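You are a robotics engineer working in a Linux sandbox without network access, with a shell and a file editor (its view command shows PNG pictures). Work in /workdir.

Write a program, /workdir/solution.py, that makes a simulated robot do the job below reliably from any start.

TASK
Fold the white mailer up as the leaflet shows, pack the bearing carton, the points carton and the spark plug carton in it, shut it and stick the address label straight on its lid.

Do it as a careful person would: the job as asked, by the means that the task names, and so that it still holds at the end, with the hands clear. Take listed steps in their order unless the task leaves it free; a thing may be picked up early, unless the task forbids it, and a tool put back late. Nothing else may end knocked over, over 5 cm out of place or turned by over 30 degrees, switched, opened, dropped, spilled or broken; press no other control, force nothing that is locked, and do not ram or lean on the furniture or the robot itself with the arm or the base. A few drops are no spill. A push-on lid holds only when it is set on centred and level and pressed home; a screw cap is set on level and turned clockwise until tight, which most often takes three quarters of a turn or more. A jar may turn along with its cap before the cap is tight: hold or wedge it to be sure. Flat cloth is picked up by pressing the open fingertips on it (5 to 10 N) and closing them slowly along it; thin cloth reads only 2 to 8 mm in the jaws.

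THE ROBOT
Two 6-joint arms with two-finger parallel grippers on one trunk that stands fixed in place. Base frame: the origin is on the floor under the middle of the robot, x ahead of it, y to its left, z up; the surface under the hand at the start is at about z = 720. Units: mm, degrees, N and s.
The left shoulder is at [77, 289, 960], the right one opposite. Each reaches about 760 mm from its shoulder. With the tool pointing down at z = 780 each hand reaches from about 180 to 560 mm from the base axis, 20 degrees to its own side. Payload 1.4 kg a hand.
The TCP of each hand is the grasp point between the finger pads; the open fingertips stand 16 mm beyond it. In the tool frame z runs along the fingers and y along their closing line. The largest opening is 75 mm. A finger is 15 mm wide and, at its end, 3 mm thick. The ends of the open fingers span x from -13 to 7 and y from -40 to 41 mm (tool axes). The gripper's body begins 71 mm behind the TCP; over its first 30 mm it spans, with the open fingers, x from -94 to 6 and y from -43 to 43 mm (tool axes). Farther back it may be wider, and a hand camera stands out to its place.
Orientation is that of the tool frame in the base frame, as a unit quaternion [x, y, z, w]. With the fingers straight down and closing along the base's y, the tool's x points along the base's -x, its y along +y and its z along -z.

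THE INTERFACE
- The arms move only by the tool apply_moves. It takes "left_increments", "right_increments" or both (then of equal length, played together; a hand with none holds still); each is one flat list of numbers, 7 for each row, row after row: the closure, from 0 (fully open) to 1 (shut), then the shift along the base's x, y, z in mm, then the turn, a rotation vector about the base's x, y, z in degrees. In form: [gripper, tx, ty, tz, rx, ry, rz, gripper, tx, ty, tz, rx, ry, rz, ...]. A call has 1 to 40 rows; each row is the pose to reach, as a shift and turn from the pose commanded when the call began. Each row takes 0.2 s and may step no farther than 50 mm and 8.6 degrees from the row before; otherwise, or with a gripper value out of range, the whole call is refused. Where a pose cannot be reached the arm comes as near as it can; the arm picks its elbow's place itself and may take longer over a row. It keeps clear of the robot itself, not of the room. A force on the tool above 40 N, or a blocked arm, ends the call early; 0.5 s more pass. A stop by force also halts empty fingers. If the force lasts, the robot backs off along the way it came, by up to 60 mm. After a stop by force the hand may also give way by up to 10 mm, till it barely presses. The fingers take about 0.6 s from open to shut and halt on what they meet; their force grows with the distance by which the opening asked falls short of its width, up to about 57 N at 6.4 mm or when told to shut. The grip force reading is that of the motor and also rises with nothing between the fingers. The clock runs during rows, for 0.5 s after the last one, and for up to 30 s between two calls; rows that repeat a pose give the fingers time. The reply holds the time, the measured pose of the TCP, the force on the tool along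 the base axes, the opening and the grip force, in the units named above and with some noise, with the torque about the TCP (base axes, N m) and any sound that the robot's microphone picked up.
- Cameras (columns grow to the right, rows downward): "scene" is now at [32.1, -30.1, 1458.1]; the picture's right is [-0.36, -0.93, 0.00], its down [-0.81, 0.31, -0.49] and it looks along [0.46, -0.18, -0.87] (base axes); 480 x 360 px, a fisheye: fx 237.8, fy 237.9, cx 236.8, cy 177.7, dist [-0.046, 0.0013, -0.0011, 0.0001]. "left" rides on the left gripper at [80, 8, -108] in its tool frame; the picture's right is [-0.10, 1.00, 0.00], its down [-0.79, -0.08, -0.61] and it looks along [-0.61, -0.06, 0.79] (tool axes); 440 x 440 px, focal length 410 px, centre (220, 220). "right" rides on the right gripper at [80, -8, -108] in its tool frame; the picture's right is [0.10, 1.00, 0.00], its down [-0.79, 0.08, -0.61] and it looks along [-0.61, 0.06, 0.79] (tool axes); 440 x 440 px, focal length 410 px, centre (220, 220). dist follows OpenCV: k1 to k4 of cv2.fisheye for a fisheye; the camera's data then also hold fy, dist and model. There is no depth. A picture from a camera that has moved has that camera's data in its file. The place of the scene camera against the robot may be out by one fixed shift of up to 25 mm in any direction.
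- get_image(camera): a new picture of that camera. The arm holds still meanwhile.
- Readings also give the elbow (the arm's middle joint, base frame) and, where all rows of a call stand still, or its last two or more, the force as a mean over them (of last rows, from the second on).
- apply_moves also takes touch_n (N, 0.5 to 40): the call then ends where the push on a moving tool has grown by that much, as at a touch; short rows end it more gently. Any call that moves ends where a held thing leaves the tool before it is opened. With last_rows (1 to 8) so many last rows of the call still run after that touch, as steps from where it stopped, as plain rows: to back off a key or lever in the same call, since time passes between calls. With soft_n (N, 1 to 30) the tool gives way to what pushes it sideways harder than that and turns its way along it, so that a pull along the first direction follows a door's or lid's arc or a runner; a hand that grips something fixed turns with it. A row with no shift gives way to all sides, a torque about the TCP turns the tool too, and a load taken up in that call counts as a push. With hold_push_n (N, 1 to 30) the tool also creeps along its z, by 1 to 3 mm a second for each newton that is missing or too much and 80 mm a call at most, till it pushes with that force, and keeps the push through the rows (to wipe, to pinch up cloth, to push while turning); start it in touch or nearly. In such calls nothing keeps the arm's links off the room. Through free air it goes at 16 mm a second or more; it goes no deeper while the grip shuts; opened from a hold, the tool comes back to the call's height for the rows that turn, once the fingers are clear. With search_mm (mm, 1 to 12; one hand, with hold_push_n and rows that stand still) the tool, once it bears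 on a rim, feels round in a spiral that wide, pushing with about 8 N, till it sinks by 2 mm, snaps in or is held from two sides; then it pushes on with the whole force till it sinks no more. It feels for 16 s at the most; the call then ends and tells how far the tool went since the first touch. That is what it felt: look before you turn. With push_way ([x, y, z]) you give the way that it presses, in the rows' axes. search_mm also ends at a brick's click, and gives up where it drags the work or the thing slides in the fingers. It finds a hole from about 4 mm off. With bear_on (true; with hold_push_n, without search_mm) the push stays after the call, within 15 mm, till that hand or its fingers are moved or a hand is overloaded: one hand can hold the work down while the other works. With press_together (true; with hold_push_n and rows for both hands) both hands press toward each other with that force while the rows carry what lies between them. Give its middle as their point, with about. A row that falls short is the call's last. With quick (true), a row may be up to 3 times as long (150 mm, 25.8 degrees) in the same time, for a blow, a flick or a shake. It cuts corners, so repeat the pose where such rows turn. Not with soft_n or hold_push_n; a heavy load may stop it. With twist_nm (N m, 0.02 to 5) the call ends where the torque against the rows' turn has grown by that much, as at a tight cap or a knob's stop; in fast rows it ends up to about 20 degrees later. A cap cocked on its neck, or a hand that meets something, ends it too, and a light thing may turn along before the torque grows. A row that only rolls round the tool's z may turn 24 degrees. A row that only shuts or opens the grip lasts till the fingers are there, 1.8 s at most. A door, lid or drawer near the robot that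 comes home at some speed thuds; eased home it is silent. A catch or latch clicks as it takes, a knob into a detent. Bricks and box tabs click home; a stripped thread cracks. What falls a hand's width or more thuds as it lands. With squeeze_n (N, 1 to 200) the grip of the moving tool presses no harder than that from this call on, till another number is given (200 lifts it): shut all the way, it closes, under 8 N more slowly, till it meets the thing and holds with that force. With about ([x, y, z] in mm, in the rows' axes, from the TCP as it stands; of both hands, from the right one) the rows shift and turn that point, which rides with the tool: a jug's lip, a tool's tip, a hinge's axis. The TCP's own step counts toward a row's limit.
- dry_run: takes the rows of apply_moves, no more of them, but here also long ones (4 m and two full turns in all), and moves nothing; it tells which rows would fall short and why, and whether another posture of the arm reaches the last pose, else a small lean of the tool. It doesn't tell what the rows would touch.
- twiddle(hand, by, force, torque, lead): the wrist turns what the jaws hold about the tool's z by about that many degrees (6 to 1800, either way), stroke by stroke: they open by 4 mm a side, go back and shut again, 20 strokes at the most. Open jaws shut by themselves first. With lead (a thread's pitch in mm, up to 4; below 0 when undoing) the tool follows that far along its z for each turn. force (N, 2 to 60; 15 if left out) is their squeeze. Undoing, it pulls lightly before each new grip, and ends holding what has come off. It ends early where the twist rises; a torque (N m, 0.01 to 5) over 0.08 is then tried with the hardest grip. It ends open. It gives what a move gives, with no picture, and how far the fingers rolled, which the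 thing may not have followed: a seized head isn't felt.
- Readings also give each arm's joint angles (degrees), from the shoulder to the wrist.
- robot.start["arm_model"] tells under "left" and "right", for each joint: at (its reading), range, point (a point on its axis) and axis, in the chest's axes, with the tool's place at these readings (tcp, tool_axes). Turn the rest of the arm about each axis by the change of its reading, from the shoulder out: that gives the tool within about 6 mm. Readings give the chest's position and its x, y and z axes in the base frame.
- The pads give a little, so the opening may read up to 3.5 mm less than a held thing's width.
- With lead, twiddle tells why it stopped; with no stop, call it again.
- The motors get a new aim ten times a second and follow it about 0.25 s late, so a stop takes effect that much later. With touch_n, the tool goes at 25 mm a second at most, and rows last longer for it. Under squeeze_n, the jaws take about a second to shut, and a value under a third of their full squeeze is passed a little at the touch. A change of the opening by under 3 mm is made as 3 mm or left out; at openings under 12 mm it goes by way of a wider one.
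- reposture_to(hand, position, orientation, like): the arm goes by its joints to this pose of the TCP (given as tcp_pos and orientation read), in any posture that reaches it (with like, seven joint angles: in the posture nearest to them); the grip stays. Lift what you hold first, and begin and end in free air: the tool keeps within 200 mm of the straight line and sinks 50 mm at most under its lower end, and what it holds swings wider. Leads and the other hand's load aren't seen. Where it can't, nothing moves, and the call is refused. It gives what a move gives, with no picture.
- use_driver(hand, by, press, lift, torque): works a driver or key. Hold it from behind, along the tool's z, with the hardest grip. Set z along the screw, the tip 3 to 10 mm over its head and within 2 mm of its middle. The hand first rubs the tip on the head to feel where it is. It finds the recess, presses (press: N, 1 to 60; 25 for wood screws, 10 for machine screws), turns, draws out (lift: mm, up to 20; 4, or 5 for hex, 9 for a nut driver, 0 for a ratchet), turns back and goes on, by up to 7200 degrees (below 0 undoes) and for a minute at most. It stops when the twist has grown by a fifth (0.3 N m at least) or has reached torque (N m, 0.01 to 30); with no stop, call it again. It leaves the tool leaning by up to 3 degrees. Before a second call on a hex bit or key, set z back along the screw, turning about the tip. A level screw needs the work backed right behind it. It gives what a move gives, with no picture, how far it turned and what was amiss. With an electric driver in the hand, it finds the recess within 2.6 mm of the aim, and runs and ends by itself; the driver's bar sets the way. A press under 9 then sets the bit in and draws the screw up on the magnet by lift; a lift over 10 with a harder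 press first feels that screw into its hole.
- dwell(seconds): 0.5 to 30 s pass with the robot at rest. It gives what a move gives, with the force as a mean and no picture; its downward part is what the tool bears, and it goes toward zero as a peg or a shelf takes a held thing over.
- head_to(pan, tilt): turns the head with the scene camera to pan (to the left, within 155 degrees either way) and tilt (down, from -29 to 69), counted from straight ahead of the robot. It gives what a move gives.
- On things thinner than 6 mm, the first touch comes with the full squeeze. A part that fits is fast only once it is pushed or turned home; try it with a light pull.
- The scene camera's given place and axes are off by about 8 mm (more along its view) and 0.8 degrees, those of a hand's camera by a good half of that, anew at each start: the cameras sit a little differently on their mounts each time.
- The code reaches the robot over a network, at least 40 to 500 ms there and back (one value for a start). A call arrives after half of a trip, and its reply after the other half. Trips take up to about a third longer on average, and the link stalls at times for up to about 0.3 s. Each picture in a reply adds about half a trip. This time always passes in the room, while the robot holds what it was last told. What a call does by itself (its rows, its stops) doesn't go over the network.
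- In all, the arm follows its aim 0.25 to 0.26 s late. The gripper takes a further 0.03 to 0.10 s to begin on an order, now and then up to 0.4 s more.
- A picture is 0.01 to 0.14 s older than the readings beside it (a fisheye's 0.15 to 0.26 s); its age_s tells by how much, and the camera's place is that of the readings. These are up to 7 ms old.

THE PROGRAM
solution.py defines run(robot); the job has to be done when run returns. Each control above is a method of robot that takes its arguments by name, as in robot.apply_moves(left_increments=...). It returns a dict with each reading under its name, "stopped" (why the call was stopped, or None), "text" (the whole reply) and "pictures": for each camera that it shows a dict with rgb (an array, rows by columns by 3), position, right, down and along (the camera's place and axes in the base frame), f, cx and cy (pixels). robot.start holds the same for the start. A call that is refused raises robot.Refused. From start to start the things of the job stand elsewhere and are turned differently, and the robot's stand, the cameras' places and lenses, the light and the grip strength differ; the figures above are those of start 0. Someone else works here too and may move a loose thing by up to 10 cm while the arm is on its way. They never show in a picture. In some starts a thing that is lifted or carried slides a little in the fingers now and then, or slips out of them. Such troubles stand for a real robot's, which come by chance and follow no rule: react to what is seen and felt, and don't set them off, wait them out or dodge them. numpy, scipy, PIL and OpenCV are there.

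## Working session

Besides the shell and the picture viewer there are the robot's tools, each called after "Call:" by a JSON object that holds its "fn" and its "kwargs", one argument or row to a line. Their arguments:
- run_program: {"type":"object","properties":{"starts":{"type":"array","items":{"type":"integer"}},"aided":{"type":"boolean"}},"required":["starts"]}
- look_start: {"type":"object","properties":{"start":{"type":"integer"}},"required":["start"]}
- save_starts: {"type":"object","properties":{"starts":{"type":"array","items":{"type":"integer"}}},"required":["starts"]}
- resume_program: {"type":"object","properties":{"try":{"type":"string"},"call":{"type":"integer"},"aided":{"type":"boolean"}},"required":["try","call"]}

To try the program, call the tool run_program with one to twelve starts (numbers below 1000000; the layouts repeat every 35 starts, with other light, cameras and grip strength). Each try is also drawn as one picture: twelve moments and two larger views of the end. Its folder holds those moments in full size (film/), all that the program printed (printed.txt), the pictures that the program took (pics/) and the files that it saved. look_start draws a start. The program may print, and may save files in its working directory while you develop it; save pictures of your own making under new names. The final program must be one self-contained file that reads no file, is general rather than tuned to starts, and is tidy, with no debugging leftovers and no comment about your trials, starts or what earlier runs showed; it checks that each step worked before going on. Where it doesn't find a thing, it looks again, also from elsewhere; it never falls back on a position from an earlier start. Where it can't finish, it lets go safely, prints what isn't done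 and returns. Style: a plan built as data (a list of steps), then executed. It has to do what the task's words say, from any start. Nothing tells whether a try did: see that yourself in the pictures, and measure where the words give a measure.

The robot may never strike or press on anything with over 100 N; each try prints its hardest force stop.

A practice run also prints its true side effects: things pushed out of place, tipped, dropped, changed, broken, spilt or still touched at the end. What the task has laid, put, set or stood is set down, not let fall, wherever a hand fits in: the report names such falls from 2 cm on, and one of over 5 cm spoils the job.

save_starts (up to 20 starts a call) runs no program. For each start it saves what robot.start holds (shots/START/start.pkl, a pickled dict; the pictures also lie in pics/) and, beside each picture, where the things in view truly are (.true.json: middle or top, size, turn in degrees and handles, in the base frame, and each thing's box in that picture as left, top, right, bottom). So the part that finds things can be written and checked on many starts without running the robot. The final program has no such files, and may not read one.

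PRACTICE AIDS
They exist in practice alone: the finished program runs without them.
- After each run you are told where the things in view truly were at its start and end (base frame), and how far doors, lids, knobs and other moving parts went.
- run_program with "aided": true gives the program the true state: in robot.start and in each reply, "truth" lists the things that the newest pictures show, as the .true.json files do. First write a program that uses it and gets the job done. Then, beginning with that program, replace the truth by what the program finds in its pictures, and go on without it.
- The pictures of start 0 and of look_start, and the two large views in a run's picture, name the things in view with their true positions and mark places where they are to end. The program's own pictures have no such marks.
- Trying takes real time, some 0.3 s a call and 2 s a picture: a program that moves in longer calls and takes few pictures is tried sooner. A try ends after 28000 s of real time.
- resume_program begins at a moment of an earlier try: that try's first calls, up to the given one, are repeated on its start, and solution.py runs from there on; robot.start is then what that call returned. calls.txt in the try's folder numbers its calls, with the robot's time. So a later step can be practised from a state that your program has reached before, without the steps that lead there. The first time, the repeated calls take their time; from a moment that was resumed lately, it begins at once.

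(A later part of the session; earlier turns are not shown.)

Call:
{"fn": "run_program", "kwargs": {
  "starts": [80,104,87,36,37,38,39,40,41,42,43,44],
  "aided": true
}}

```text
start 80: the program ran to its end; ended at 2803 s after 1676 calls; force stops 0; side effects: none; picture: runs/108_start80/film.png
truly, at the start (base frame, mm): white mailer middle [393.0, 84.0, 721.0], turned -98.0 degrees; bearing carton middle [230.0, 126.0, 729.0], turned 79.0 degrees; white mailer inside top [397.0, 84.0, 723.0], turned -98.0 degrees; points carton middle [468.0, -229.0, 730.0], turned 122.0 degrees; spark plug carton middle [269.0, 331.0, 732.0], turned -75.0 degrees; address label middle [367.0, -410.0, 795.0], turned -101.0 degrees; white mailer right inner wall middle [366.0, -115.0, 721.0], turned to 0.0 degrees (shut 90.0, open 0.0); white mailer right wall top middle [370.0, -82.0, 721.0], turned to 0.0 degrees (shut 90.0, open 0.0); white mailer front wall middle [302.0, 96.0, 721.0], turned to 0.0 degrees (shut 90.0, open 0.0); white mailer right front ear middle [286.0, -30.0, 721.0], turned to -0.0 degrees (shut 90.0, open 0.0); white mailer right outer wall middle [375.0, -49.0, 721.0], turned to 0.0 degrees (shut 90.0, open 0.0); white mailer left front ear middle [319.0, 222.0, 721.0], turned to -0.0 degrees (shut 90.0, open 0.0); white mailer left outer wall middle [410.0, 217.0, 721.0], turned to 0.0 degrees (shut 90.0, open 0.0); white mailer right back ear middle [466.0, -54.0, 721.0], turned to 0.0 degrees (shut 90.0, open 0.0); white mailer left wall top middle [415.0, 251.0, 721.0], turned to 0.0 degrees (shut 90.0, open 0.0); white mailer back wall middle [484.0, 72.0, 721.0], turned to -0.0 degrees (shut 90.0, open 0.0)
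truly, at the end (base frame, mm): white mailer middle [383.0, 22.0, 721.0], turned -78.0 degrees; address label middle [367.0, -410.0, 795.0], turned -101.0 degrees; label feeder middle [404.0, -417.0, 757.0], turned -101.0 degrees; white mailer left wall top middle [361.0, 120.0, 783.0], turned to 88.6 degrees (shut 90.0, open 0.0)
truly, parts that move: white mailer right inner wall turns from 90 (shut) to 0 (open) degrees: 0 at the start, 0 to 110.4 on the way, 89.5 at the end; white mailer right wall top turns from 90 (shut) to 0 (open) degrees: 0 at the start, -0.4 to 98.4 on the way, 89.8 at the end; white mailer front wall turns from 90 (shut) to 0 (open) degrees: 0 at the start, 0 to 157.8 on the way, 90.7 at the end; white mailer right front ear turns from 90 (shut) to 0 (open) degrees: -0 at the start, -68 to 170.9 on the way, 89.5 at the end; white mailer right outer wall turns from 90 (shut) to 0 (open) degrees: 0 at the start, 0 to 90.7 on the way, 89.5 at the end; white mailer left front ear turns from 90 (shut) to 0 (open) degrees: -0 at the start, -68 to 162 on the way, 89.5 at the end; white mailer left outer wall turns from 90 (shut) to 0 (open) degrees: 0 at the start, -0.1 to 90.6 on the way, 89.6 at the end; white mailer right back ear turns from 90 (shut) to 0 (open) degrees: 0 at the start, -35.5 to 166.5 on the way, 89.6 at the end
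Trouble as I tried to roll the left wall over: a move was cut short: stopped in row 3 (left hand): the arm was blocked; the commanded pose is now the measured one.
Trouble as I tried to shut the lid: it isn't seen to be done.
Trouble as I tried to shut the lid: it isn't seen to be done.
Trouble as I tried to shut the lid: the lid has sprung back half way, and the tuck isn't in.
GAVE UP shut the lid

start 104: the program ran to its end; ended at 2732 s after 1640 calls; force stops 0; side effects: none; picture: runs/108_start104/film.png
truly, at the start (base frame, mm): white mailer middle [459.0, -95.0, 721.0], turned -2.0 degrees; bearing carton middle [451.0, 394.0, 729.0], turned -117.0 degrees; white mailer inside top [459.0, -91.0, 723.0], turned -2.0 degrees; points carton middle [275.0, -342.0, 730.0], turned -4.0 degrees; spark plug carton middle [280.0, 291.0, 732.0], turned -53.0 degrees; address label middle [550.0, -326.0, 795.0], turned -59.0 degrees; white mailer left lid wing middle [350.0, 92.0, 721.0], turned to 0.0 degrees (shut 90.0, open 0.0); white mailer tuck flap middle [466.0, 174.0, 721.0], turned to -0.0 degrees (shut 90.0, open 0.0); white mailer left front ear middle [329.0, -182.0, 721.0], turned to -0.0 degrees (shut 90.0, open 0.0); white mailer lid middle [464.0, 87.0, 721.0], turned to -0.0 degrees (shut 90.0, open 0.0); white mailer left back ear middle [334.0, -1.0, 721.0], turned to 0.0 degrees (shut 90.0, open 0.0); white mailer left outer wall middle [325.0, -91.0, 721.0], turned to 0.0 degrees (shut 90.0, open 0.0); white mailer front wall middle [457.0, -187.0, 721.0], turned to 0.0 degrees (shut 90.0, open 0.0); white mailer left wall top middle [291.0, -90.0, 721.0], turned to 0.0 degrees (shut 90.0, open 0.0); white mailer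 left inner wall middle [258.0, -90.0, 721.0], turned to 0.0 degrees (shut 90.0, open 0.0); white mailer back wall middle [462.0, -3.0, 721.0], turned to -0.0 degrees (shut 90.0, open 0.0)
truly, at the end (base frame, mm): white mailer middle [356.0, 13.0, 721.0], turned -84.0 degrees; address label middle [550.0, -326.0, 795.0], turned -59.0 degrees; white mailer left wall top middle [345.0, 113.0, 783.0], turned to 83.6 degrees (shut 90.0, open 0.0); label feeder middle [583.0, -306.0, 757.0], turned -59.0 degrees
truly, parts that move: white mailer left lid wing turns from 90 (shut) to 0 (open) degrees: 0 at the start, -12.8 to 172 on the way, 102.9 at the end; white mailer tuck flap turns from 90 (shut) to 0 (open) degrees: -0 at the start, -6.1 to 58.5 on the way, 22.1 at the end; white mailer left front ear turns from 90 (shut) to 0 (open) degrees: -0 at the start, -71.3 to 163.2 on the way, 89.5 at the end; white mailer lid turns from 90 (shut) to 0 (open) degrees: -0 at the start, -21.2 to 87.4 on the way, 51.7 at the end; white mailer left back ear turns from 90 (shut) to 0 (open) degrees: 0 at the start, -72 to 165.8 on the way, 89.6 at the end; white mailer left outer wall turns from 90 (shut) to 0 (open) degrees: 0 at the start, -0.1 to 90.7 on the way, 89.6 at the end; white mailer front wall turns from 90 (shut) to 0 (open) degrees: 0 at the start, 0 to 158.8 on the way, 90.2 at the end; white mailer left wall top turns from 90 (shut) to 0 (open) degrees: 0 at the start, -0.3 to 95.9 on the way, 83.6 at the end
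Trouble as I tried to shut the lid: it isn't seen to be done.
Trouble as I tried to shut the lid: it isn't seen to be done.
Trouble as I tried to shut the lid: the lid has sprung back half way, and the tuck isn't in.
GAVE UP shut the lid

start 87: the program ran to its end; ended at 3051 s after 1594 calls; force stops 0; side effects: none; picture: runs/108_start87/film.png
truly, at the start (base frame, mm): white mailer middle [461.0, 112.0, 721.0], turned -112.0 degrees; bearing carton middle [676.0, 241.0, 729.0], turned 115.0 degrees; white mailer inside top [465.0, 111.0, 723.0], turned -112.0 degrees; points carton middle [573.0, -191.0, 730.0], turned 141.0 degrees; address label middle [649.0, -233.0, 795.0], turned -92.0 degrees; white mailer front wall middle [376.0, 147.0, 721.0], turned to 0.0 degrees (shut 90.0, open 0.0); white mailer left front ear middle [424.0, 264.0, 721.0], turned to -0.0 degrees (shut 90.0, open 0.0); white mailer right front ear middle [329.0, 28.0, 721.0], turned to -0.0 degrees (shut 90.0, open 0.0); white mailer left outer wall middle [511.0, 237.0, 721.0], turned to 0.0 degrees (shut 90.0, open 0.0); white mailer right outer wall middle [411.0, -12.0, 721.0], turned to 0.0 degrees (shut 90.0, open 0.0); white mailer left wall top middle [523.0, 268.0, 721.0], turned to 0.0 degrees (shut 90.0, open 0.0); white mailer right wall top middle [398.0, -43.0, 721.0], turned to 0.0 degrees (shut 90.0, open 0.0); white mailer left inner wall middle [535.0, 299.0, 721.0], turned to 0.0 degrees (shut 90.0, open 0.0); white mailer right inner wall middle [386.0, -74.0, 721.0], turned to 0.0 degrees (shut 90.0, open 0.0); white mailer back wall middle [546.0, 78.0, 721.0], turned to -0.0 degrees (shut 90.0, open 0.0); white mailer left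 back ear middle [592.0, 197.0, 721.0], turned to 0.0 degrees (shut 90.0, open 0.0)
truly, at the end (base frame, mm): address label middle [460.0, -26.0, 782.0], turned -87.0 degrees
truly, parts that move: white mailer front wall turns from 90 (shut) to 0 (open) degrees: 0 at the start, 0 to 150.6 on the way, 89.4 at the end; white mailer left front ear turns from 90 (shut) to 0 (open) degrees: -0 at the start, -43 to 162.2 on the way, 89.6 at the end; white mailer right front ear turns from 90 (shut) to 0 (open) degrees: -0 at the start, -43 to 162.8 on the way, 89.5 at the end; white mailer left outer wall turns from 90 (shut) to 0 (open) degrees: 0 at the start, 0 to 90.6 on the way, 89.6 at the end; white mailer right outer wall turns from 90 (shut) to 0 (open) degrees: 0 at the start, -0.1 to 90.7 on the way, 89.6 at the end; white mailer left wall top turns from 90 (shut) to 0 (open) degrees: 0 at the start, -0.5 to 98.4 on the way, 83.9 at the end; white mailer right wall top turns from 90 (shut) to 0 (open) degrees: 0 at the start, -0.3 to 86.2 on the way, 83.8 at the end; white mailer left inner wall turns from 90 (shut) to 0 (open) degrees: 0 at the start, 0 to 110.3 on the way, 95.4 at the end
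The mailer is done

start 36: the program ran to its end; ended at 3312 s after 1918 calls; force stops 0; side effects: none; picture: runs/108_start36/film.png
truly, at the start (base frame, mm): white mailer middle [404.0, 12.0, 721.0], turned 142.0 degrees; bearing carton middle [476.0, 356.0, 729.0], turned 154.0 degrees; white mailer inside top [401.0, 9.0, 723.0], turned 142.0 degrees; points carton middle [429.0, -454.0, 730.0], turned -176.0 degrees; spark plug carton middle [336.0, 278.0, 732.0], turned -42.0 degrees; address label middle [526.0, -296.0, 795.0], turned -55.0 degrees; white mailer right front ear middle [360.0, 162.0, 721.0], turned to -0.0 degrees (shut 90.0, open 0.0); white mailer right outer wall middle [298.0, 95.0, 721.0], turned to 0.0 degrees (shut 90.0, open 0.0); white mailer right wall top middle [272.0, 116.0, 721.0], turned to 0.0 degrees (shut 90.0, open 0.0); white mailer right inner wall middle [246.0, 136.0, 721.0], turned to 0.0 degrees (shut 90.0, open 0.0); white mailer front wall middle [460.0, 84.0, 721.0], turned to 0.0 degrees (shut 90.0, open 0.0); white mailer lid middle [291.0, -132.0, 721.0], turned to -0.0 degrees (shut 90.0, open 0.0); white mailer back wall middle [347.0, -61.0, 721.0], turned to -0.0 degrees (shut 90.0, open 0.0); white mailer left lid wing middle [380.0, -203.0, 721.0], turned to 0.0 degrees (shut 90.0, open 0.0); white mailer tuck flap middle [237.0, -200.0, 721.0], turned to -0.0 degrees (shut 90.0, open 0.0); white mailer right back ear middle [247.0, 19.0, 721.0], turned to 0.0 degrees (shut 90.0, open 0.0)
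truly, at the end (base frame, mm): address label middle [449.0, 5.0, 782.0], turned -86.0 degrees; label feeder middle [557.0, -274.0, 757.0], turned -55.0 degrees
truly, parts that move: white mailer right front ear turns from 90 (shut) to 0 (open) degrees: -0 at the start, -69.7 to 167 on the way, 89.5 at the end; white mailer right outer wall turns from 90 (shut) to 0 (open) degrees: 0 at the start, 0 to 90.7 on the way, 89.5 at the end; white mailer right wall top turns from 90 (shut) to 0 (open) degrees: 0 at the start, -0.3 to 90.7 on the way, 90 at the end; white mailer right inner wall turns from 90 (shut) to 0 (open) degrees: 0 at the start, 0 to 110 on the way, 89.4 at the end; white mailer front wall turns from 90 (shut) to 0 (open) degrees: 0 at the start, 0 to 158.3 on the way, 89.4 at the end; white mailer lid turns from 90 (shut) to 0 (open) degrees: -0 at the start, -13.4 to 91.5 on the way, 91.2 at the end; white mailer back wall turns from 90 (shut) to 0 (open) degrees: -0 at the start, -1.1 to 149.4 on the way, 91 at the end; white mailer left lid wing turns from 90 (shut) to 0 (open) degrees: 0 at the start, -12.7 to 172 on the way, 103.1 at the end
Trouble as I tried to roll the left wall over: the side wall's tabs don't click.
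Trouble as I tried to pack the bearing carton: the bearing carton isn't in the fingers.
The mailer is done

start 37: the program ran to its end; ended at 3032 s after 1640 calls; force stops 0; side effects: none; picture: runs/108_start37/film.png
truly, at the start (base frame, mm): white mailer middle [520.0, 16.0, 721.0], turned -158.0 degrees; bearing carton middle [528.0, 416.0, 729.0], turned 172.0 degrees; white mailer inside top [522.0, 12.0, 723.0], turned -158.0 degrees; points carton middle [355.0, -384.0, 730.0], turned 43.0 degrees; spark plug carton middle [374.0, 336.0, 732.0], turned 151.0 degrees; address label middle [490.0, -400.0, 795.0], turned -59.0 degrees; white mailer right inner wall middle [334.0, -59.0, 721.0], turned to 0.0 degrees (shut 90.0, open 0.0); white mailer right wall top middle [365.0, -46.0, 721.0], turned to 0.0 degrees (shut 90.0, open 0.0); white mailer right back ear middle [436.0, -116.0, 721.0], turned to 0.0 degrees (shut 90.0, open 0.0); white mailer right outer wall middle [396.0, -34.0, 721.0], turned to 0.0 degrees (shut 90.0, open 0.0); white mailer right front ear middle [369.0, 53.0, 721.0], turned to -0.0 degrees (shut 90.0, open 0.0); white mailer right lid wing middle [482.0, -197.0, 721.0], turned to 0.0 degrees (shut 90.0, open 0.0); white mailer front wall middle [486.0, 101.0, 721.0], turned to 0.0 degrees (shut 90.0, open 0.0); white mailer back wall middle [555.0, -70.0, 721.0], turned to -0.0 degrees (shut 90.0, open 0.0); white mailer lid middle [588.0, -153.0, 721.0], turned to -0.0 degrees (shut 90.0, open 0.0); label feeder middle [522.0, -380.0, 757.0], turned -59.0 degrees
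truly, at the end (base frame, mm): address label middle [518.0, -10.0, 782.0], turned -78.0 degrees; label feeder middle [522.0, -380.0, 757.0], turned -59.0 degrees
truly, parts that move: white mailer right inner wall turns from 90 (shut) to 0 (open) degrees: 0 at the start, 0 to 110.9 on the way, 91.4 at the end; white mailer right wall top turns from 90 (shut) to 0 (open) degrees: 0 at the start, -0.3 to 98.1 on the way, 87.9 at the end; white mailer right back ear turns from 90 (shut) to 0 (open) degrees: 0 at the start, -28.2 to 168.9 on the way, 89.6 at the end; white mailer right outer wall turns from 90 (shut) to 0 (open) degrees: 0 at the start, -0.1 to 90.7 on the way, 89.6 at the end; white mailer right front ear turns from 90 (shut) to 0 (open) degrees: -0 at the start, -63.7 to 166.3 on the way, 89.6 at the end; white mailer right lid wing turns from 90 (shut) to 0 (open) degrees: 0 at the start, -0.3 to 172 on the way, 103.1 at the end; white mailer front wall turns from 90 (shut) to 0 (open) degrees: 0 at the start, 0 to 156.4 on the way, 89.6 at the end; white mailer back wall turns from 90 (shut) to 0 (open) degrees: -0 at the start, -1.1 to 148.1 on the way, 90.7 at the end
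The mailer is done

start 38: the program ran to its end; ended at 3388 s after 1868 calls; force stops 1, the hardest at 40 N; side effects: none; picture: runs/108_start38/film.png
truly, at the start (base frame, mm): white mailer middle [476.0, -25.0, 721.0], turned -7.0 degrees; bearing carton middle [473.0, 319.0, 729.0], turned 12.0 degrees; white mailer inside top [477.0, -21.0, 723.0], turned -7.0 degrees; points carton middle [383.0, -293.0, 730.0], turned 10.0 degrees; spark plug carton middle [315.0, 345.0, 732.0], turned -152.0 degrees; address label middle [550.0, -410.0, 795.0], turned -61.0 degrees; white mailer front wall middle [466.0, -116.0, 721.0], turned to 0.0 degrees (shut 90.0, open 0.0); white mailer left front ear middle [339.0, -100.0, 721.0], turned to -0.0 degrees (shut 90.0, open 0.0); white mailer left back ear middle [360.0, 80.0, 721.0], turned to 0.0 degrees (shut 90.0, open 0.0); white mailer left lid wing middle [384.0, 171.0, 721.0], turned to 0.0 degrees (shut 90.0, open 0.0); white mailer left outer wall middle [343.0, -9.0, 721.0], turned to 0.0 degrees (shut 90.0, open 0.0); white mailer right front ear middle [592.0, -130.0, 721.0], turned to -0.0 degrees (shut 90.0, open 0.0); white mailer left inner wall middle [277.0, -2.0, 721.0], turned to 0.0 degrees (shut 90.0, open 0.0); white mailer left wall top middle [310.0, -5.0, 721.0], turned to 0.0 degrees (shut 90.0, open 0.0); label feeder middle [584.0, -392.0, 757.0], turned -61.0 degrees; white mailer back wall middle [487.0, 67.0, 721.0], turned to -0.0 degrees (shut 90.0, open 0.0)
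truly, at the end (base frame, mm): address label middle [486.0, -18.0, 782.0], turned -80.0 degrees; label feeder middle [584.0, -392.0, 757.0], turned -61.0 degrees
truly, parts that move: white mailer front wall turns from 90 (shut) to 0 (open) degrees: 0 at the start, 0 to 158.3 on the way, 89.7 at the end; white mailer left front ear turns from 90 (shut) to 0 (open) degrees: -0 at the start, -69.6 to 165 on the way, 89.5 at the end; white mailer left back ear turns from 90 (shut) to 0 (open) degrees: 0 at the start, -42.5 to 160.4 on the way, 89.6 at the end; white mailer left lid wing turns from 90 (shut) to 0 (open) degrees: 0 at the start, -12.3 to 172 on the way, 103.1 at the end; white mailer left outer wall turns from 90 (shut) to 0 (open) degrees: 0 at the start, -0.1 to 90.6 on the way, 89.6 at the end; white mailer right front ear turns from 90 (shut) to 0 (open) degrees: -0 at the start, -69.6 to 172 on the way, 89.5 at the end; white mailer left inner wall turns from 90 (shut) to 0 (open) degrees: 0 at the start, 0 to 110.2 on the way, 90.2 at the end; white mailer left wall top turns from 90 (shut) to 0 (open) degrees: 0 at the start, -0.3 to 97.7 on the way, 89.1 at the end
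Trouble as I tried to roll the right wall over: the side wall's tabs don't click.
Trouble as I tried to pack the spark plug carton: the spark plug carton isn't in the fingers.
The mailer is done

start 39: the program ran to its end; ended at 3171 s after 1745 calls; force stops 0; side effects: none; picture: runs/108_start39/film.png
truly, at the start (base frame, mm): white mailer middle [485.0, -33.0, 721.0], turned 22.0 degrees; bearing carton middle [327.0, 421.0, 729.0], turned 79.0 degrees; white mailer inside top [483.0, -29.0, 723.0], turned 22.0 degrees; points carton middle [579.0, -206.0, 730.0], turned -93.0 degrees; spark plug carton middle [467.0, 396.0, 732.0], turned 123.0 degrees; address label middle [460.0, -349.0, 795.0], turned -94.0 degrees; white mailer lid middle [417.0, 137.0, 721.0], turned to -0.0 degrees (shut 90.0, open 0.0); white mailer tuck flap middle [385.0, 217.0, 721.0], turned to -0.0 degrees (shut 90.0, open 0.0); white mailer left lid wing middle [310.0, 95.0, 721.0], turned to 0.0 degrees (shut 90.0, open 0.0); white mailer back wall middle [451.0, 53.0, 721.0], turned to -0.0 degrees (shut 90.0, open 0.0); white mailer left inner wall middle [298.0, -107.0, 721.0], turned to 0.0 degrees (shut 90.0, open 0.0); white mailer left wall top middle [329.0, -95.0, 721.0], turned to 0.0 degrees (shut 90.0, open 0.0); white mailer left back ear middle [333.0, 4.0, 721.0], turned to 0.0 degrees (shut 90.0, open 0.0); white mailer left outer wall middle [360.0, -82.0, 721.0], turned to 0.0 degrees (shut 90.0, open 0.0); white mailer right lid wing middle [523.0, 180.0, 721.0], turned to 0.0 degrees (shut 90.0, open 0.0); white mailer left front ear middle [400.0, -164.0, 721.0], turned to -0.0 degrees (shut 90.0, open 0.0)
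truly, at the end (base frame, mm): address label middle [459.0, -2.0, 782.0], turned -87.0 degrees; label feeder middle [498.0, -352.0, 757.0], turned -94.0 degrees
truly, parts that move: white mailer lid turns from 90 (shut) to 0 (open) degrees: -0 at the start, -13.1 to 91.5 on the way, 91.4 at the end; white mailer tuck flap turns from 90 (shut) to 0 (open) degrees: -0 at the start, -0 to 115.4 on the way, 88.2 at the end; white mailer left lid wing turns from 90 (shut) to 0 (open) degrees: 0 at the start, -13.1 to 172 on the way, 103.1 at the end; white mailer back wall turns from 90 (shut) to 0 (open) degrees: -0 at the start, -1.3 to 152.2 on the way, 90.8 at the end; white mailer left inner wall turns from 90 (shut) to 0 (open) degrees: 0 at the start, -0.1 to 129.4 on the way, 102.6 at the end; white mailer left wall top turns from 90 (shut) to 0 (open) degrees: 0 at the start, -0.2 to 79.9 on the way, 76.6 at the end; white mailer left back ear turns from 90 (shut) to 0 (open) degrees: 0 at the start, -44.7 to 161.8 on the way, 89.6 at the end; white mailer left outer wall turns from 90 (shut) to 0 (open) degrees: 0 at the start, 0 to 90.6 on the way, 89.7 at the end
Trouble as I tried to lift the front wall's edge: the edge slipped from the finger.
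The mailer is done

start 40: the program ran to its end; ended at 2751 s after 1707 calls; force stops 1, the hardest at 40 N; side effects: none; picture: runs/108_start40/film.png
truly, at the start (base frame, mm): white mailer middle [423.0, -44.0, 721.0], turned -143.0 degrees; bearing carton middle [378.0, 324.0, 729.0], turned 14.0 degrees; white mailer inside top [425.0, -47.0, 723.0], turned -143.0 degrees; points carton middle [421.0, -365.0, 730.0], turned 152.0 degrees; spark plug carton middle [312.0, 194.0, 732.0], turned 108.0 degrees; address label middle [550.0, -438.0, 795.0], turned -87.0 degrees; white mailer front wall middle [367.0, 29.0, 721.0], turned to 0.0 degrees (shut 90.0, open 0.0); white mailer right front ear middle [267.0, -49.0, 721.0], turned to -0.0 degrees (shut 90.0, open 0.0); white mailer left front ear middle [470.0, 105.0, 721.0], turned to -0.0 degrees (shut 90.0, open 0.0); white mailer right back ear middle [376.0, -194.0, 721.0], turned to 0.0 degrees (shut 90.0, open 0.0); white mailer right wall top middle [289.0, -146.0, 721.0], turned to 0.0 degrees (shut 90.0, open 0.0); white mailer right inner wall middle [263.0, -166.0, 721.0], turned to 0.0 degrees (shut 90.0, open 0.0); white mailer right outer wall middle [316.0, -125.0, 721.0], turned to 0.0 degrees (shut 90.0, open 0.0); white mailer right lid wing middle [442.0, -260.0, 721.0], turned to 0.0 degrees (shut 90.0, open 0.0); white mailer left outer wall middle [530.0, 37.0, 721.0], turned to 0.0 degrees (shut 90.0, open 0.0); white mailer left wall top middle [557.0, 57.0, 721.0], turned to 0.0 degrees (shut 90.0, open 0.0)
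truly, at the end (base frame, mm): white mailer middle [338.0, 8.0, 721.0], turned -77.0 degrees; address label middle [550.0, -438.0, 795.0], turned -87.0 degrees; label feeder middle [588.0, -436.0, 757.0], turned -87.0 degrees; white mailer left wall top middle [315.0, 106.0, 783.0], turned to 89.5 degrees (shut 90.0, open 0.0)
truly, parts that move: white mailer front wall turns from 90 (shut) to 0 (open) degrees: 0 at the start, 0 to 158.2 on the way, 90.6 at the end; white mailer right front ear turns from 90 (shut) to 0 (open) degrees: -0 at the start, -69.5 to 171.5 on the way, 89.5 at the end; white mailer left front ear turns from 90 (shut) to 0 (open) degrees: -0 at the start, -69.5 to 165.5 on the way, 89.5 at the end; white mailer right back ear turns from 90 (shut) to 0 (open) degrees: 0 at the start, -54.5 to 170.6 on the way, 89.6 at the end; white mailer right wall top turns from 90 (shut) to 0 (open) degrees: 0 at the start, -0.3 to 97.8 on the way, 90.2 at the end; white mailer right inner wall turns from 90 (shut) to 0 (open) degrees: 0 at the start, 0 to 109.9 on the way, 89.1 at the end; white mailer right outer wall turns from 90 (shut) to 0 (open) degrees: 0 at the start, 0 to 90.8 on the way, 89.5 at the end; white mailer right lid wing turns from 90 (shut) to 0 (open) degrees: 0 at the start, -0.7 to 172 on the way, 103.1 at the end
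Trouble as I tried to roll the left wall over: a move was cut short: stopped in row 4 (left hand): the arm was blocked; the commanded pose is now the measured one.
Trouble as I tried to shut the lid: it isn't seen to be done.
Trouble as I tried to shut the lid: it isn't seen to be done.
Trouble as I tried to shut the lid: the lid has sprung back half way, and the tuck isn't in.
GAVE UP shut the lid

start 41: the program ran to its end; ended at 3001 s after 1835 calls; force stops 0; side effects: none; picture: runs/108_start41/film.png
truly, at the start (base frame, mm): white mailer middle [374.0, 7.0, 721.0], turned -97.0 degrees; bearing carton middle [482.0, 288.0, 729.0], turned 159.0 degrees; white mailer inside top [378.0, 6.0, 723.0], turned -97.0 degrees; points carton middle [425.0, -264.0, 730.0], turned 171.0 degrees; spark plug carton middle [390.0, 443.0, 732.0], turned -62.0 degrees; address label middle [566.0, -240.0, 795.0], turned -102.0 degrees; white mailer left inner wall middle [400.0, 206.0, 721.0], turned to 0.0 degrees (shut 90.0, open 0.0); white mailer left wall top middle [395.0, 173.0, 721.0], turned to 0.0 degrees (shut 90.0, open 0.0); white mailer left front ear middle [300.0, 144.0, 721.0], turned to -0.0 degrees (shut 90.0, open 0.0); white mailer left outer wall middle [391.0, 139.0, 721.0], turned to 0.0 degrees (shut 90.0, open 0.0); white mailer right front ear middle [268.0, -108.0, 721.0], turned to -0.0 degrees (shut 90.0, open 0.0); white mailer front wall middle [283.0, 18.0, 721.0], turned to 0.0 degrees (shut 90.0, open 0.0); white mailer left back ear middle [480.0, 121.0, 721.0], turned to 0.0 degrees (shut 90.0, open 0.0); white mailer right outer wall middle [357.0, -126.0, 721.0], turned to 0.0 degrees (shut 90.0, open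 0.0); white mailer right wall top middle [353.0, -160.0, 721.0], turned to 0.0 degrees (shut 90.0, open 0.0); white mailer right inner wall middle [348.0, -193.0, 721.0], turned to 0.0 degrees (shut 90.0, open 0.0)
truly, at the end (base frame, mm): address label middle [434.0, 20.0, 782.0], turned -90.0 degrees; white mailer left front ear middle [392.0, 134.0, 751.0], turned to 89.5 degrees (shut 90.0, open 0.0); white mailer left wall top middle [426.0, 134.0, 783.0], turned to 85.2 degrees (shut 90.0, open 0.0)
truly, parts that move: white mailer left inner wall turns from 90 (shut) to 0 (open) degrees: 0 at the start, 0 to 111 on the way, 94.1 at the end; white mailer left wall top turns from 90 (shut) to 0 (open) degrees: 0 at the start, -0.4 to 98.5 on the way, 85.2 at the end; white mailer left front ear turns from 90 (shut) to 0 (open) degrees: -0 at the start, -70.3 to 161 on the way, 89.5 at the end; white mailer left outer wall turns from 90 (shut) to 0 (open) degrees: 0 at the start, -0.1 to 90.6 on the way, 89.6 at the end; white mailer right front ear turns from 90 (shut) to 0 (open) degrees: -0 at the start, -70.3 to 167.9 on the way, 89.5 at the end; white mailer front wall turns from 90 (shut) to 0 (open) degrees: 0 at the start, 0 to 158.5 on the way, 89.4 at the end; white mailer left back ear turns from 90 (shut) to 0 (open) degrees: 0 at the start, -31.3 to 162 on the way, 89.5 at the end; white mailer right outer wall turns from 90 (shut) to 0 (open) degrees: 0 at the start, -0.1 to 90.7 on the way, 89.6 at the end
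Trouble as I tried to lay the mailer ready: the bearing carton isn't in the fingers.
Trouble as I tried to pack the bearing carton: the bearing carton isn't in the fingers.
Trouble as I tried to pack the points carton: the points carton isn't in the fingers.
The mailer is done

start 42: the program ran to its end; ended at 3605 s after 1707 calls; force stops 0; side effects: none; picture: runs/108_start42/film.png
truly, at the start (base frame, mm): white mailer middle [351.0, -28.0, 721.0], turned -76.0 degrees; bearing carton middle [418.0, 266.0, 729.0], turned -37.0 degrees; white mailer inside top [355.0, -28.0, 723.0], turned -76.0 degrees; points carton middle [332.0, -454.0, 730.0], turned 140.0 degrees; spark plug carton middle [502.0, 387.0, 732.0], turned 68.0 degrees; address label middle [515.0, -323.0, 795.0], turned -105.0 degrees; white mailer left back ear middle [408.0, 117.0, 721.0], turned to 0.0 degrees (shut 90.0, open 0.0); white mailer left outer wall middle [318.0, 101.0, 721.0], turned to 0.0 degrees (shut 90.0, open 0.0); white mailer left wall top middle [310.0, 134.0, 721.0], turned to 0.0 degrees (shut 90.0, open 0.0); white mailer left inner wall middle [302.0, 166.0, 721.0], turned to 0.0 degrees (shut 90.0, open 0.0); white mailer left lid wing middle [501.0, 128.0, 721.0], turned to 0.0 degrees (shut 90.0, open 0.0); white mailer left front ear middle [232.0, 73.0, 721.0], turned to -0.0 degrees (shut 90.0, open 0.0); white mailer back wall middle [441.0, -6.0, 721.0], turned to -0.0 degrees (shut 90.0, open 0.0); white mailer lid middle [528.0, 17.0, 721.0], turned to -0.0 degrees (shut 90.0, open 0.0); white mailer front wall middle [262.0, -51.0, 721.0], turned to 0.0 degrees (shut 90.0, open 0.0); white mailer right front ear middle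 [295.0, -174.0, 721.0], turned to -0.0 degrees (shut 90.0, open 0.0)
truly, at the end (base frame, mm): white mailer middle [456.0, 100.0, 721.0], turned -85.0 degrees; bearing carton middle [481.0, 121.0, 732.0], turned -175.0 degrees; white mailer inside top [460.0, 100.0, 723.0], turned -85.0 degrees; points carton middle [421.0, 113.0, 733.0], turned 95.0 degrees; spark plug carton middle [458.0, 56.0, 735.0], turned 6.0 degrees; address label middle [515.0, -323.0, 795.0], turned -105.0 degrees; white mailer left lid wing middle [456.0, 187.0, 820.0], turned to 102.7 degrees (shut 90.0, open 0.0); label feeder middle [552.0, -333.0, 757.0], turned -105.0 degrees; white mailer left inner wall middle [448.0, 196.0, 753.0], turned to 93.2 degrees (shut 90.0, open 0.0)
truly, parts that move: white mailer left back ear turns from 90 (shut) to 0 (open) degrees: 0 at the start, -41 to 160.3 on the way, 89.6 at the end; white mailer left outer wall turns from 90 (shut) to 0 (open) degrees: 0 at the start, -0.1 to 90.6 on the way, 89.6 at the end; white mailer left wall top turns from 90 (shut) to 0 (open) degrees: 0 at the start, -0.2 to 94.7 on the way, 86.2 at the end; white mailer left inner wall turns from 90 (shut) to 0 (open) degrees: 0 at the start, 0 to 111.1 on the way, 93.2 at the end; white mailer left lid wing turns from 90 (shut) to 0 (open) degrees: 0 at the start, -12.5 to 172 on the way, 102.7 at the end; white mailer left front ear turns from 90 (shut) to 0 (open) degrees: -0 at the start, -70.4 to 163.1 on the way, 89.6 at the end; white mailer back wall turns from 90 (shut) to 0 (open) degrees: -0 at the start, -1.4 to 151.1 on the way, 91 at the end; white mailer lid turns from 90 (shut) to 0 (open) degrees: -0 at the start, -11.5 to 50.8 on the way,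 33.6 at the end
Trouble as I tried to lift the front wall's edge: the edge slipped from the finger.
Trouble as I tried to pack the bearing carton: the bearing carton isn't where it was.
Trouble as I tried to fold the tuck in: the tuck stands at 34 degrees.
Trouble as I tried to fold the tuck in: the tuck stands at 34 degrees.
Trouble as I tried to shut the lid: a move was cut short: stopped in row 2 (right hand): the arm was blocked (hand on something outside); the commanded pose is now the measured one.
Trouble as I tried to press the lid home: the mailer has been moved.
Trouble as I tried to press the lid home: the mailer has been moved.
Trouble as I tried to press the lid home: the mailer has been moved.
GAVE UP press the lid home

start 43: the program ran to its end; ended at 2915 s after 1814 calls; force stops 1, the hardest at 40 N; side effects: none; picture: runs/108_start43/film.png
truly, at the start (base frame, mm): white mailer middle [432.0, -30.0, 721.0], turned -124.0 degrees; bearing carton middle [396.0, 324.0, 729.0], turned -97.0 degrees; white mailer inside top [436.0, -32.0, 723.0], turned -124.0 degrees; points carton middle [379.0, -433.0, 730.0], turned -64.0 degrees; spark plug carton middle [384.0, 237.0, 732.0], turned -154.0 degrees; address label middle [504.0, -406.0, 795.0], turned -52.0 degrees; white mailer front wall middle [356.0, 21.0, 721.0], turned to 0.0 degrees (shut 90.0, open 0.0); white mailer left front ear middle [428.0, 126.0, 721.0], turned to -0.0 degrees (shut 90.0, open 0.0); white mailer right wall top middle [339.0, -169.0, 721.0], turned to 0.0 degrees (shut 90.0, open 0.0); white mailer right front ear middle [286.0, -85.0, 721.0], turned to -0.0 degrees (shut 90.0, open 0.0); white mailer right inner wall middle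 [321.0, -197.0, 721.0], turned to 0.0 degrees (shut 90.0, open 0.0); white mailer right outer wall middle [358.0, -141.0, 721.0], turned to 0.0 degrees (shut 90.0, open 0.0); white mailer left outer wall middle [507.0, 82.0, 721.0], turned to 0.0 degrees (shut 90.0, open 0.0); white mailer left wall top middle [526.0, 110.0, 721.0], turned to 0.0 degrees (shut 90.0, open 0.0); white mailer right back ear middle [437.0, -186.0, 721.0], turned to 0.0 degrees (shut 90.0, open 0.0); white mailer left inner wall middle [544.0, 137.0, 721.0], turned to 0.0 degrees (shut 90.0, open 0.0)
truly, at the end (base frame, mm): address label middle [515.0, -7.0, 782.0], turned -79.0 degrees; label feeder middle [534.0, -383.0, 757.0], turned -52.0 degrees
truly, parts that move: white mailer front wall turns from 90 (shut) to 0 (open) degrees: 0 at the start, 0 to 158.5 on the way, 89.4 at the end; white mailer left front ear turns from 90 (shut) to 0 (open) degrees: -0 at the start, -70.4 to 161.9 on the way, 89.5 at the end; white mailer right wall top turns from 90 (shut) to 0 (open) degrees: 0 at the start, -0.3 to 98.9 on the way, 88.3 at the end; white mailer right front ear turns from 90 (shut) to 0 (open) degrees: -0 at the start, -70.4 to 168.2 on the way, 89.6 at the end; white mailer right inner wall turns from 90 (shut) to 0 (open) degrees: 0 at the start, 0 to 111.3 on the way, 91.1 at the end; white mailer right outer wall turns from 90 (shut) to 0 (open) degrees: 0 at the start, -0.1 to 90.7 on the way, 89.6 at the end; white mailer left outer wall turns from 90 (shut) to 0 (open) degrees: 0 at the start, -0.1 to 90.6 on the way, 89.5 at the end; white mailer left wall top turns from 90 (shut) to 0 (open) degrees: 0 at the start, -0.4 to 98.2 on the way, 89.7 at the end
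Trouble as I tried to roll the left wall over: a move was cut short: stopped in row 3 (left hand): the arm was blocked (hand on something outside); the commanded pose is now the measured one.
Trouble as I tried to fold the right ears in: a move was cut short: stopped in row 1 (left hand): the arm was blocked (hand on something outside); the commanded pose is now the measured one.
The mailer is done

start 44: the program ran to its end; ended at 2753 s after 1677 calls; force stops 1, the hardest at 40 N; side effects: none; picture: runs/108_start44/film.png
truly, at the start (base frame, mm): white mailer middle [410.0, 53.0, 721.0], turned -112.0 degrees; bearing carton middle [385.0, 300.0, 729.0], turned -161.0 degrees; white mailer inside top [413.0, 52.0, 723.0], turned -112.0 degrees; points carton middle [421.0, -348.0, 730.0], turned -92.0 degrees; spark plug carton middle [511.0, 472.0, 732.0], turned 60.0 degrees; address label middle [539.0, -308.0, 795.0], turned -96.0 degrees; white mailer left front ear middle [373.0, 205.0, 721.0], turned to -0.0 degrees (shut 90.0, open 0.0); white mailer front wall middle [325.0, 88.0, 721.0], turned to 0.0 degrees (shut 90.0, open 0.0); white mailer left outer wall middle [460.0, 177.0, 721.0], turned to 0.0 degrees (shut 90.0, open 0.0); white mailer left wall top middle [473.0, 209.0, 721.0], turned to 0.0 degrees (shut 90.0, open 0.0); white mailer left inner wall middle [485.0, 240.0, 721.0], turned to 0.0 degrees (shut 90.0, open 0.0); white mailer left back ear middle [542.0, 137.0, 721.0], turned to 0.0 degrees (shut 90.0, open 0.0); white mailer back wall middle [495.0, 18.0, 721.0], turned to -0.0 degrees (shut 90.0, open 0.0); white mailer right front ear middle [278.0, -31.0, 721.0], turned to -0.0 degrees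 (shut 90.0, open 0.0); white mailer right outer wall middle [359.0, -71.0, 721.0], turned to 0.0 degrees (shut 90.0, open 0.0); white mailer right wall top middle [347.0, -102.0, 721.0], turned to 0.0 degrees (shut 90.0, open 0.0)
truly, at the end (base frame, mm): address label middle [430.0, -6.0, 782.0], turned -87.0 degrees; label feeder middle [577.0, -312.0, 757.0], turned -96.0 degrees
truly, parts that move: white mailer left front ear turns from 90 (shut) to 0 (open) degrees: -0 at the start, -71.5 to 164.8 on the way, 89.5 at the end; white mailer front wall turns from 90 (shut) to 0 (open) degrees: 0 at the start, 0 to 158.8 on the way, 89.5 at the end; white mailer left outer wall turns from 90 (shut) to 0 (open) degrees: 0 at the start, -0.1 to 90.6 on the way, 89.6 at the end; white mailer left wall top turns from 90 (shut) to 0 (open) degrees: 0 at the start, -0.3 to 97.9 on the way, 82 at the end; white mailer left inner wall turns from 90 (shut) to 0 (open) degrees: 0 at the start, 0 to 110.6 on the way, 97.3 at the end; white mailer left back ear turns from 90 (shut) to 0 (open) degrees: 0 at the start, -28.6 to 159.8 on the way, 89.6 at the end; white mailer back wall turns from 90 (shut) to 0 (open) degrees: -0 at the start, -0.1 to 148.2 on the way, 90.7 at the end; white mailer right front ear turns from 90 (shut) to 0 (open) degrees: -0 at the start, -71.5 to 166.8 on the way, 89.5 at the end
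Trouble as I tried to lift the front wall's edge: the edge slipped from the finger.
Trouble as I tried to lift the front wall's edge: the edge slipped from the finger.
Trouble as I tried to pack the bearing carton: the bearing carton isn't in the fingers.
The mailer is done
```

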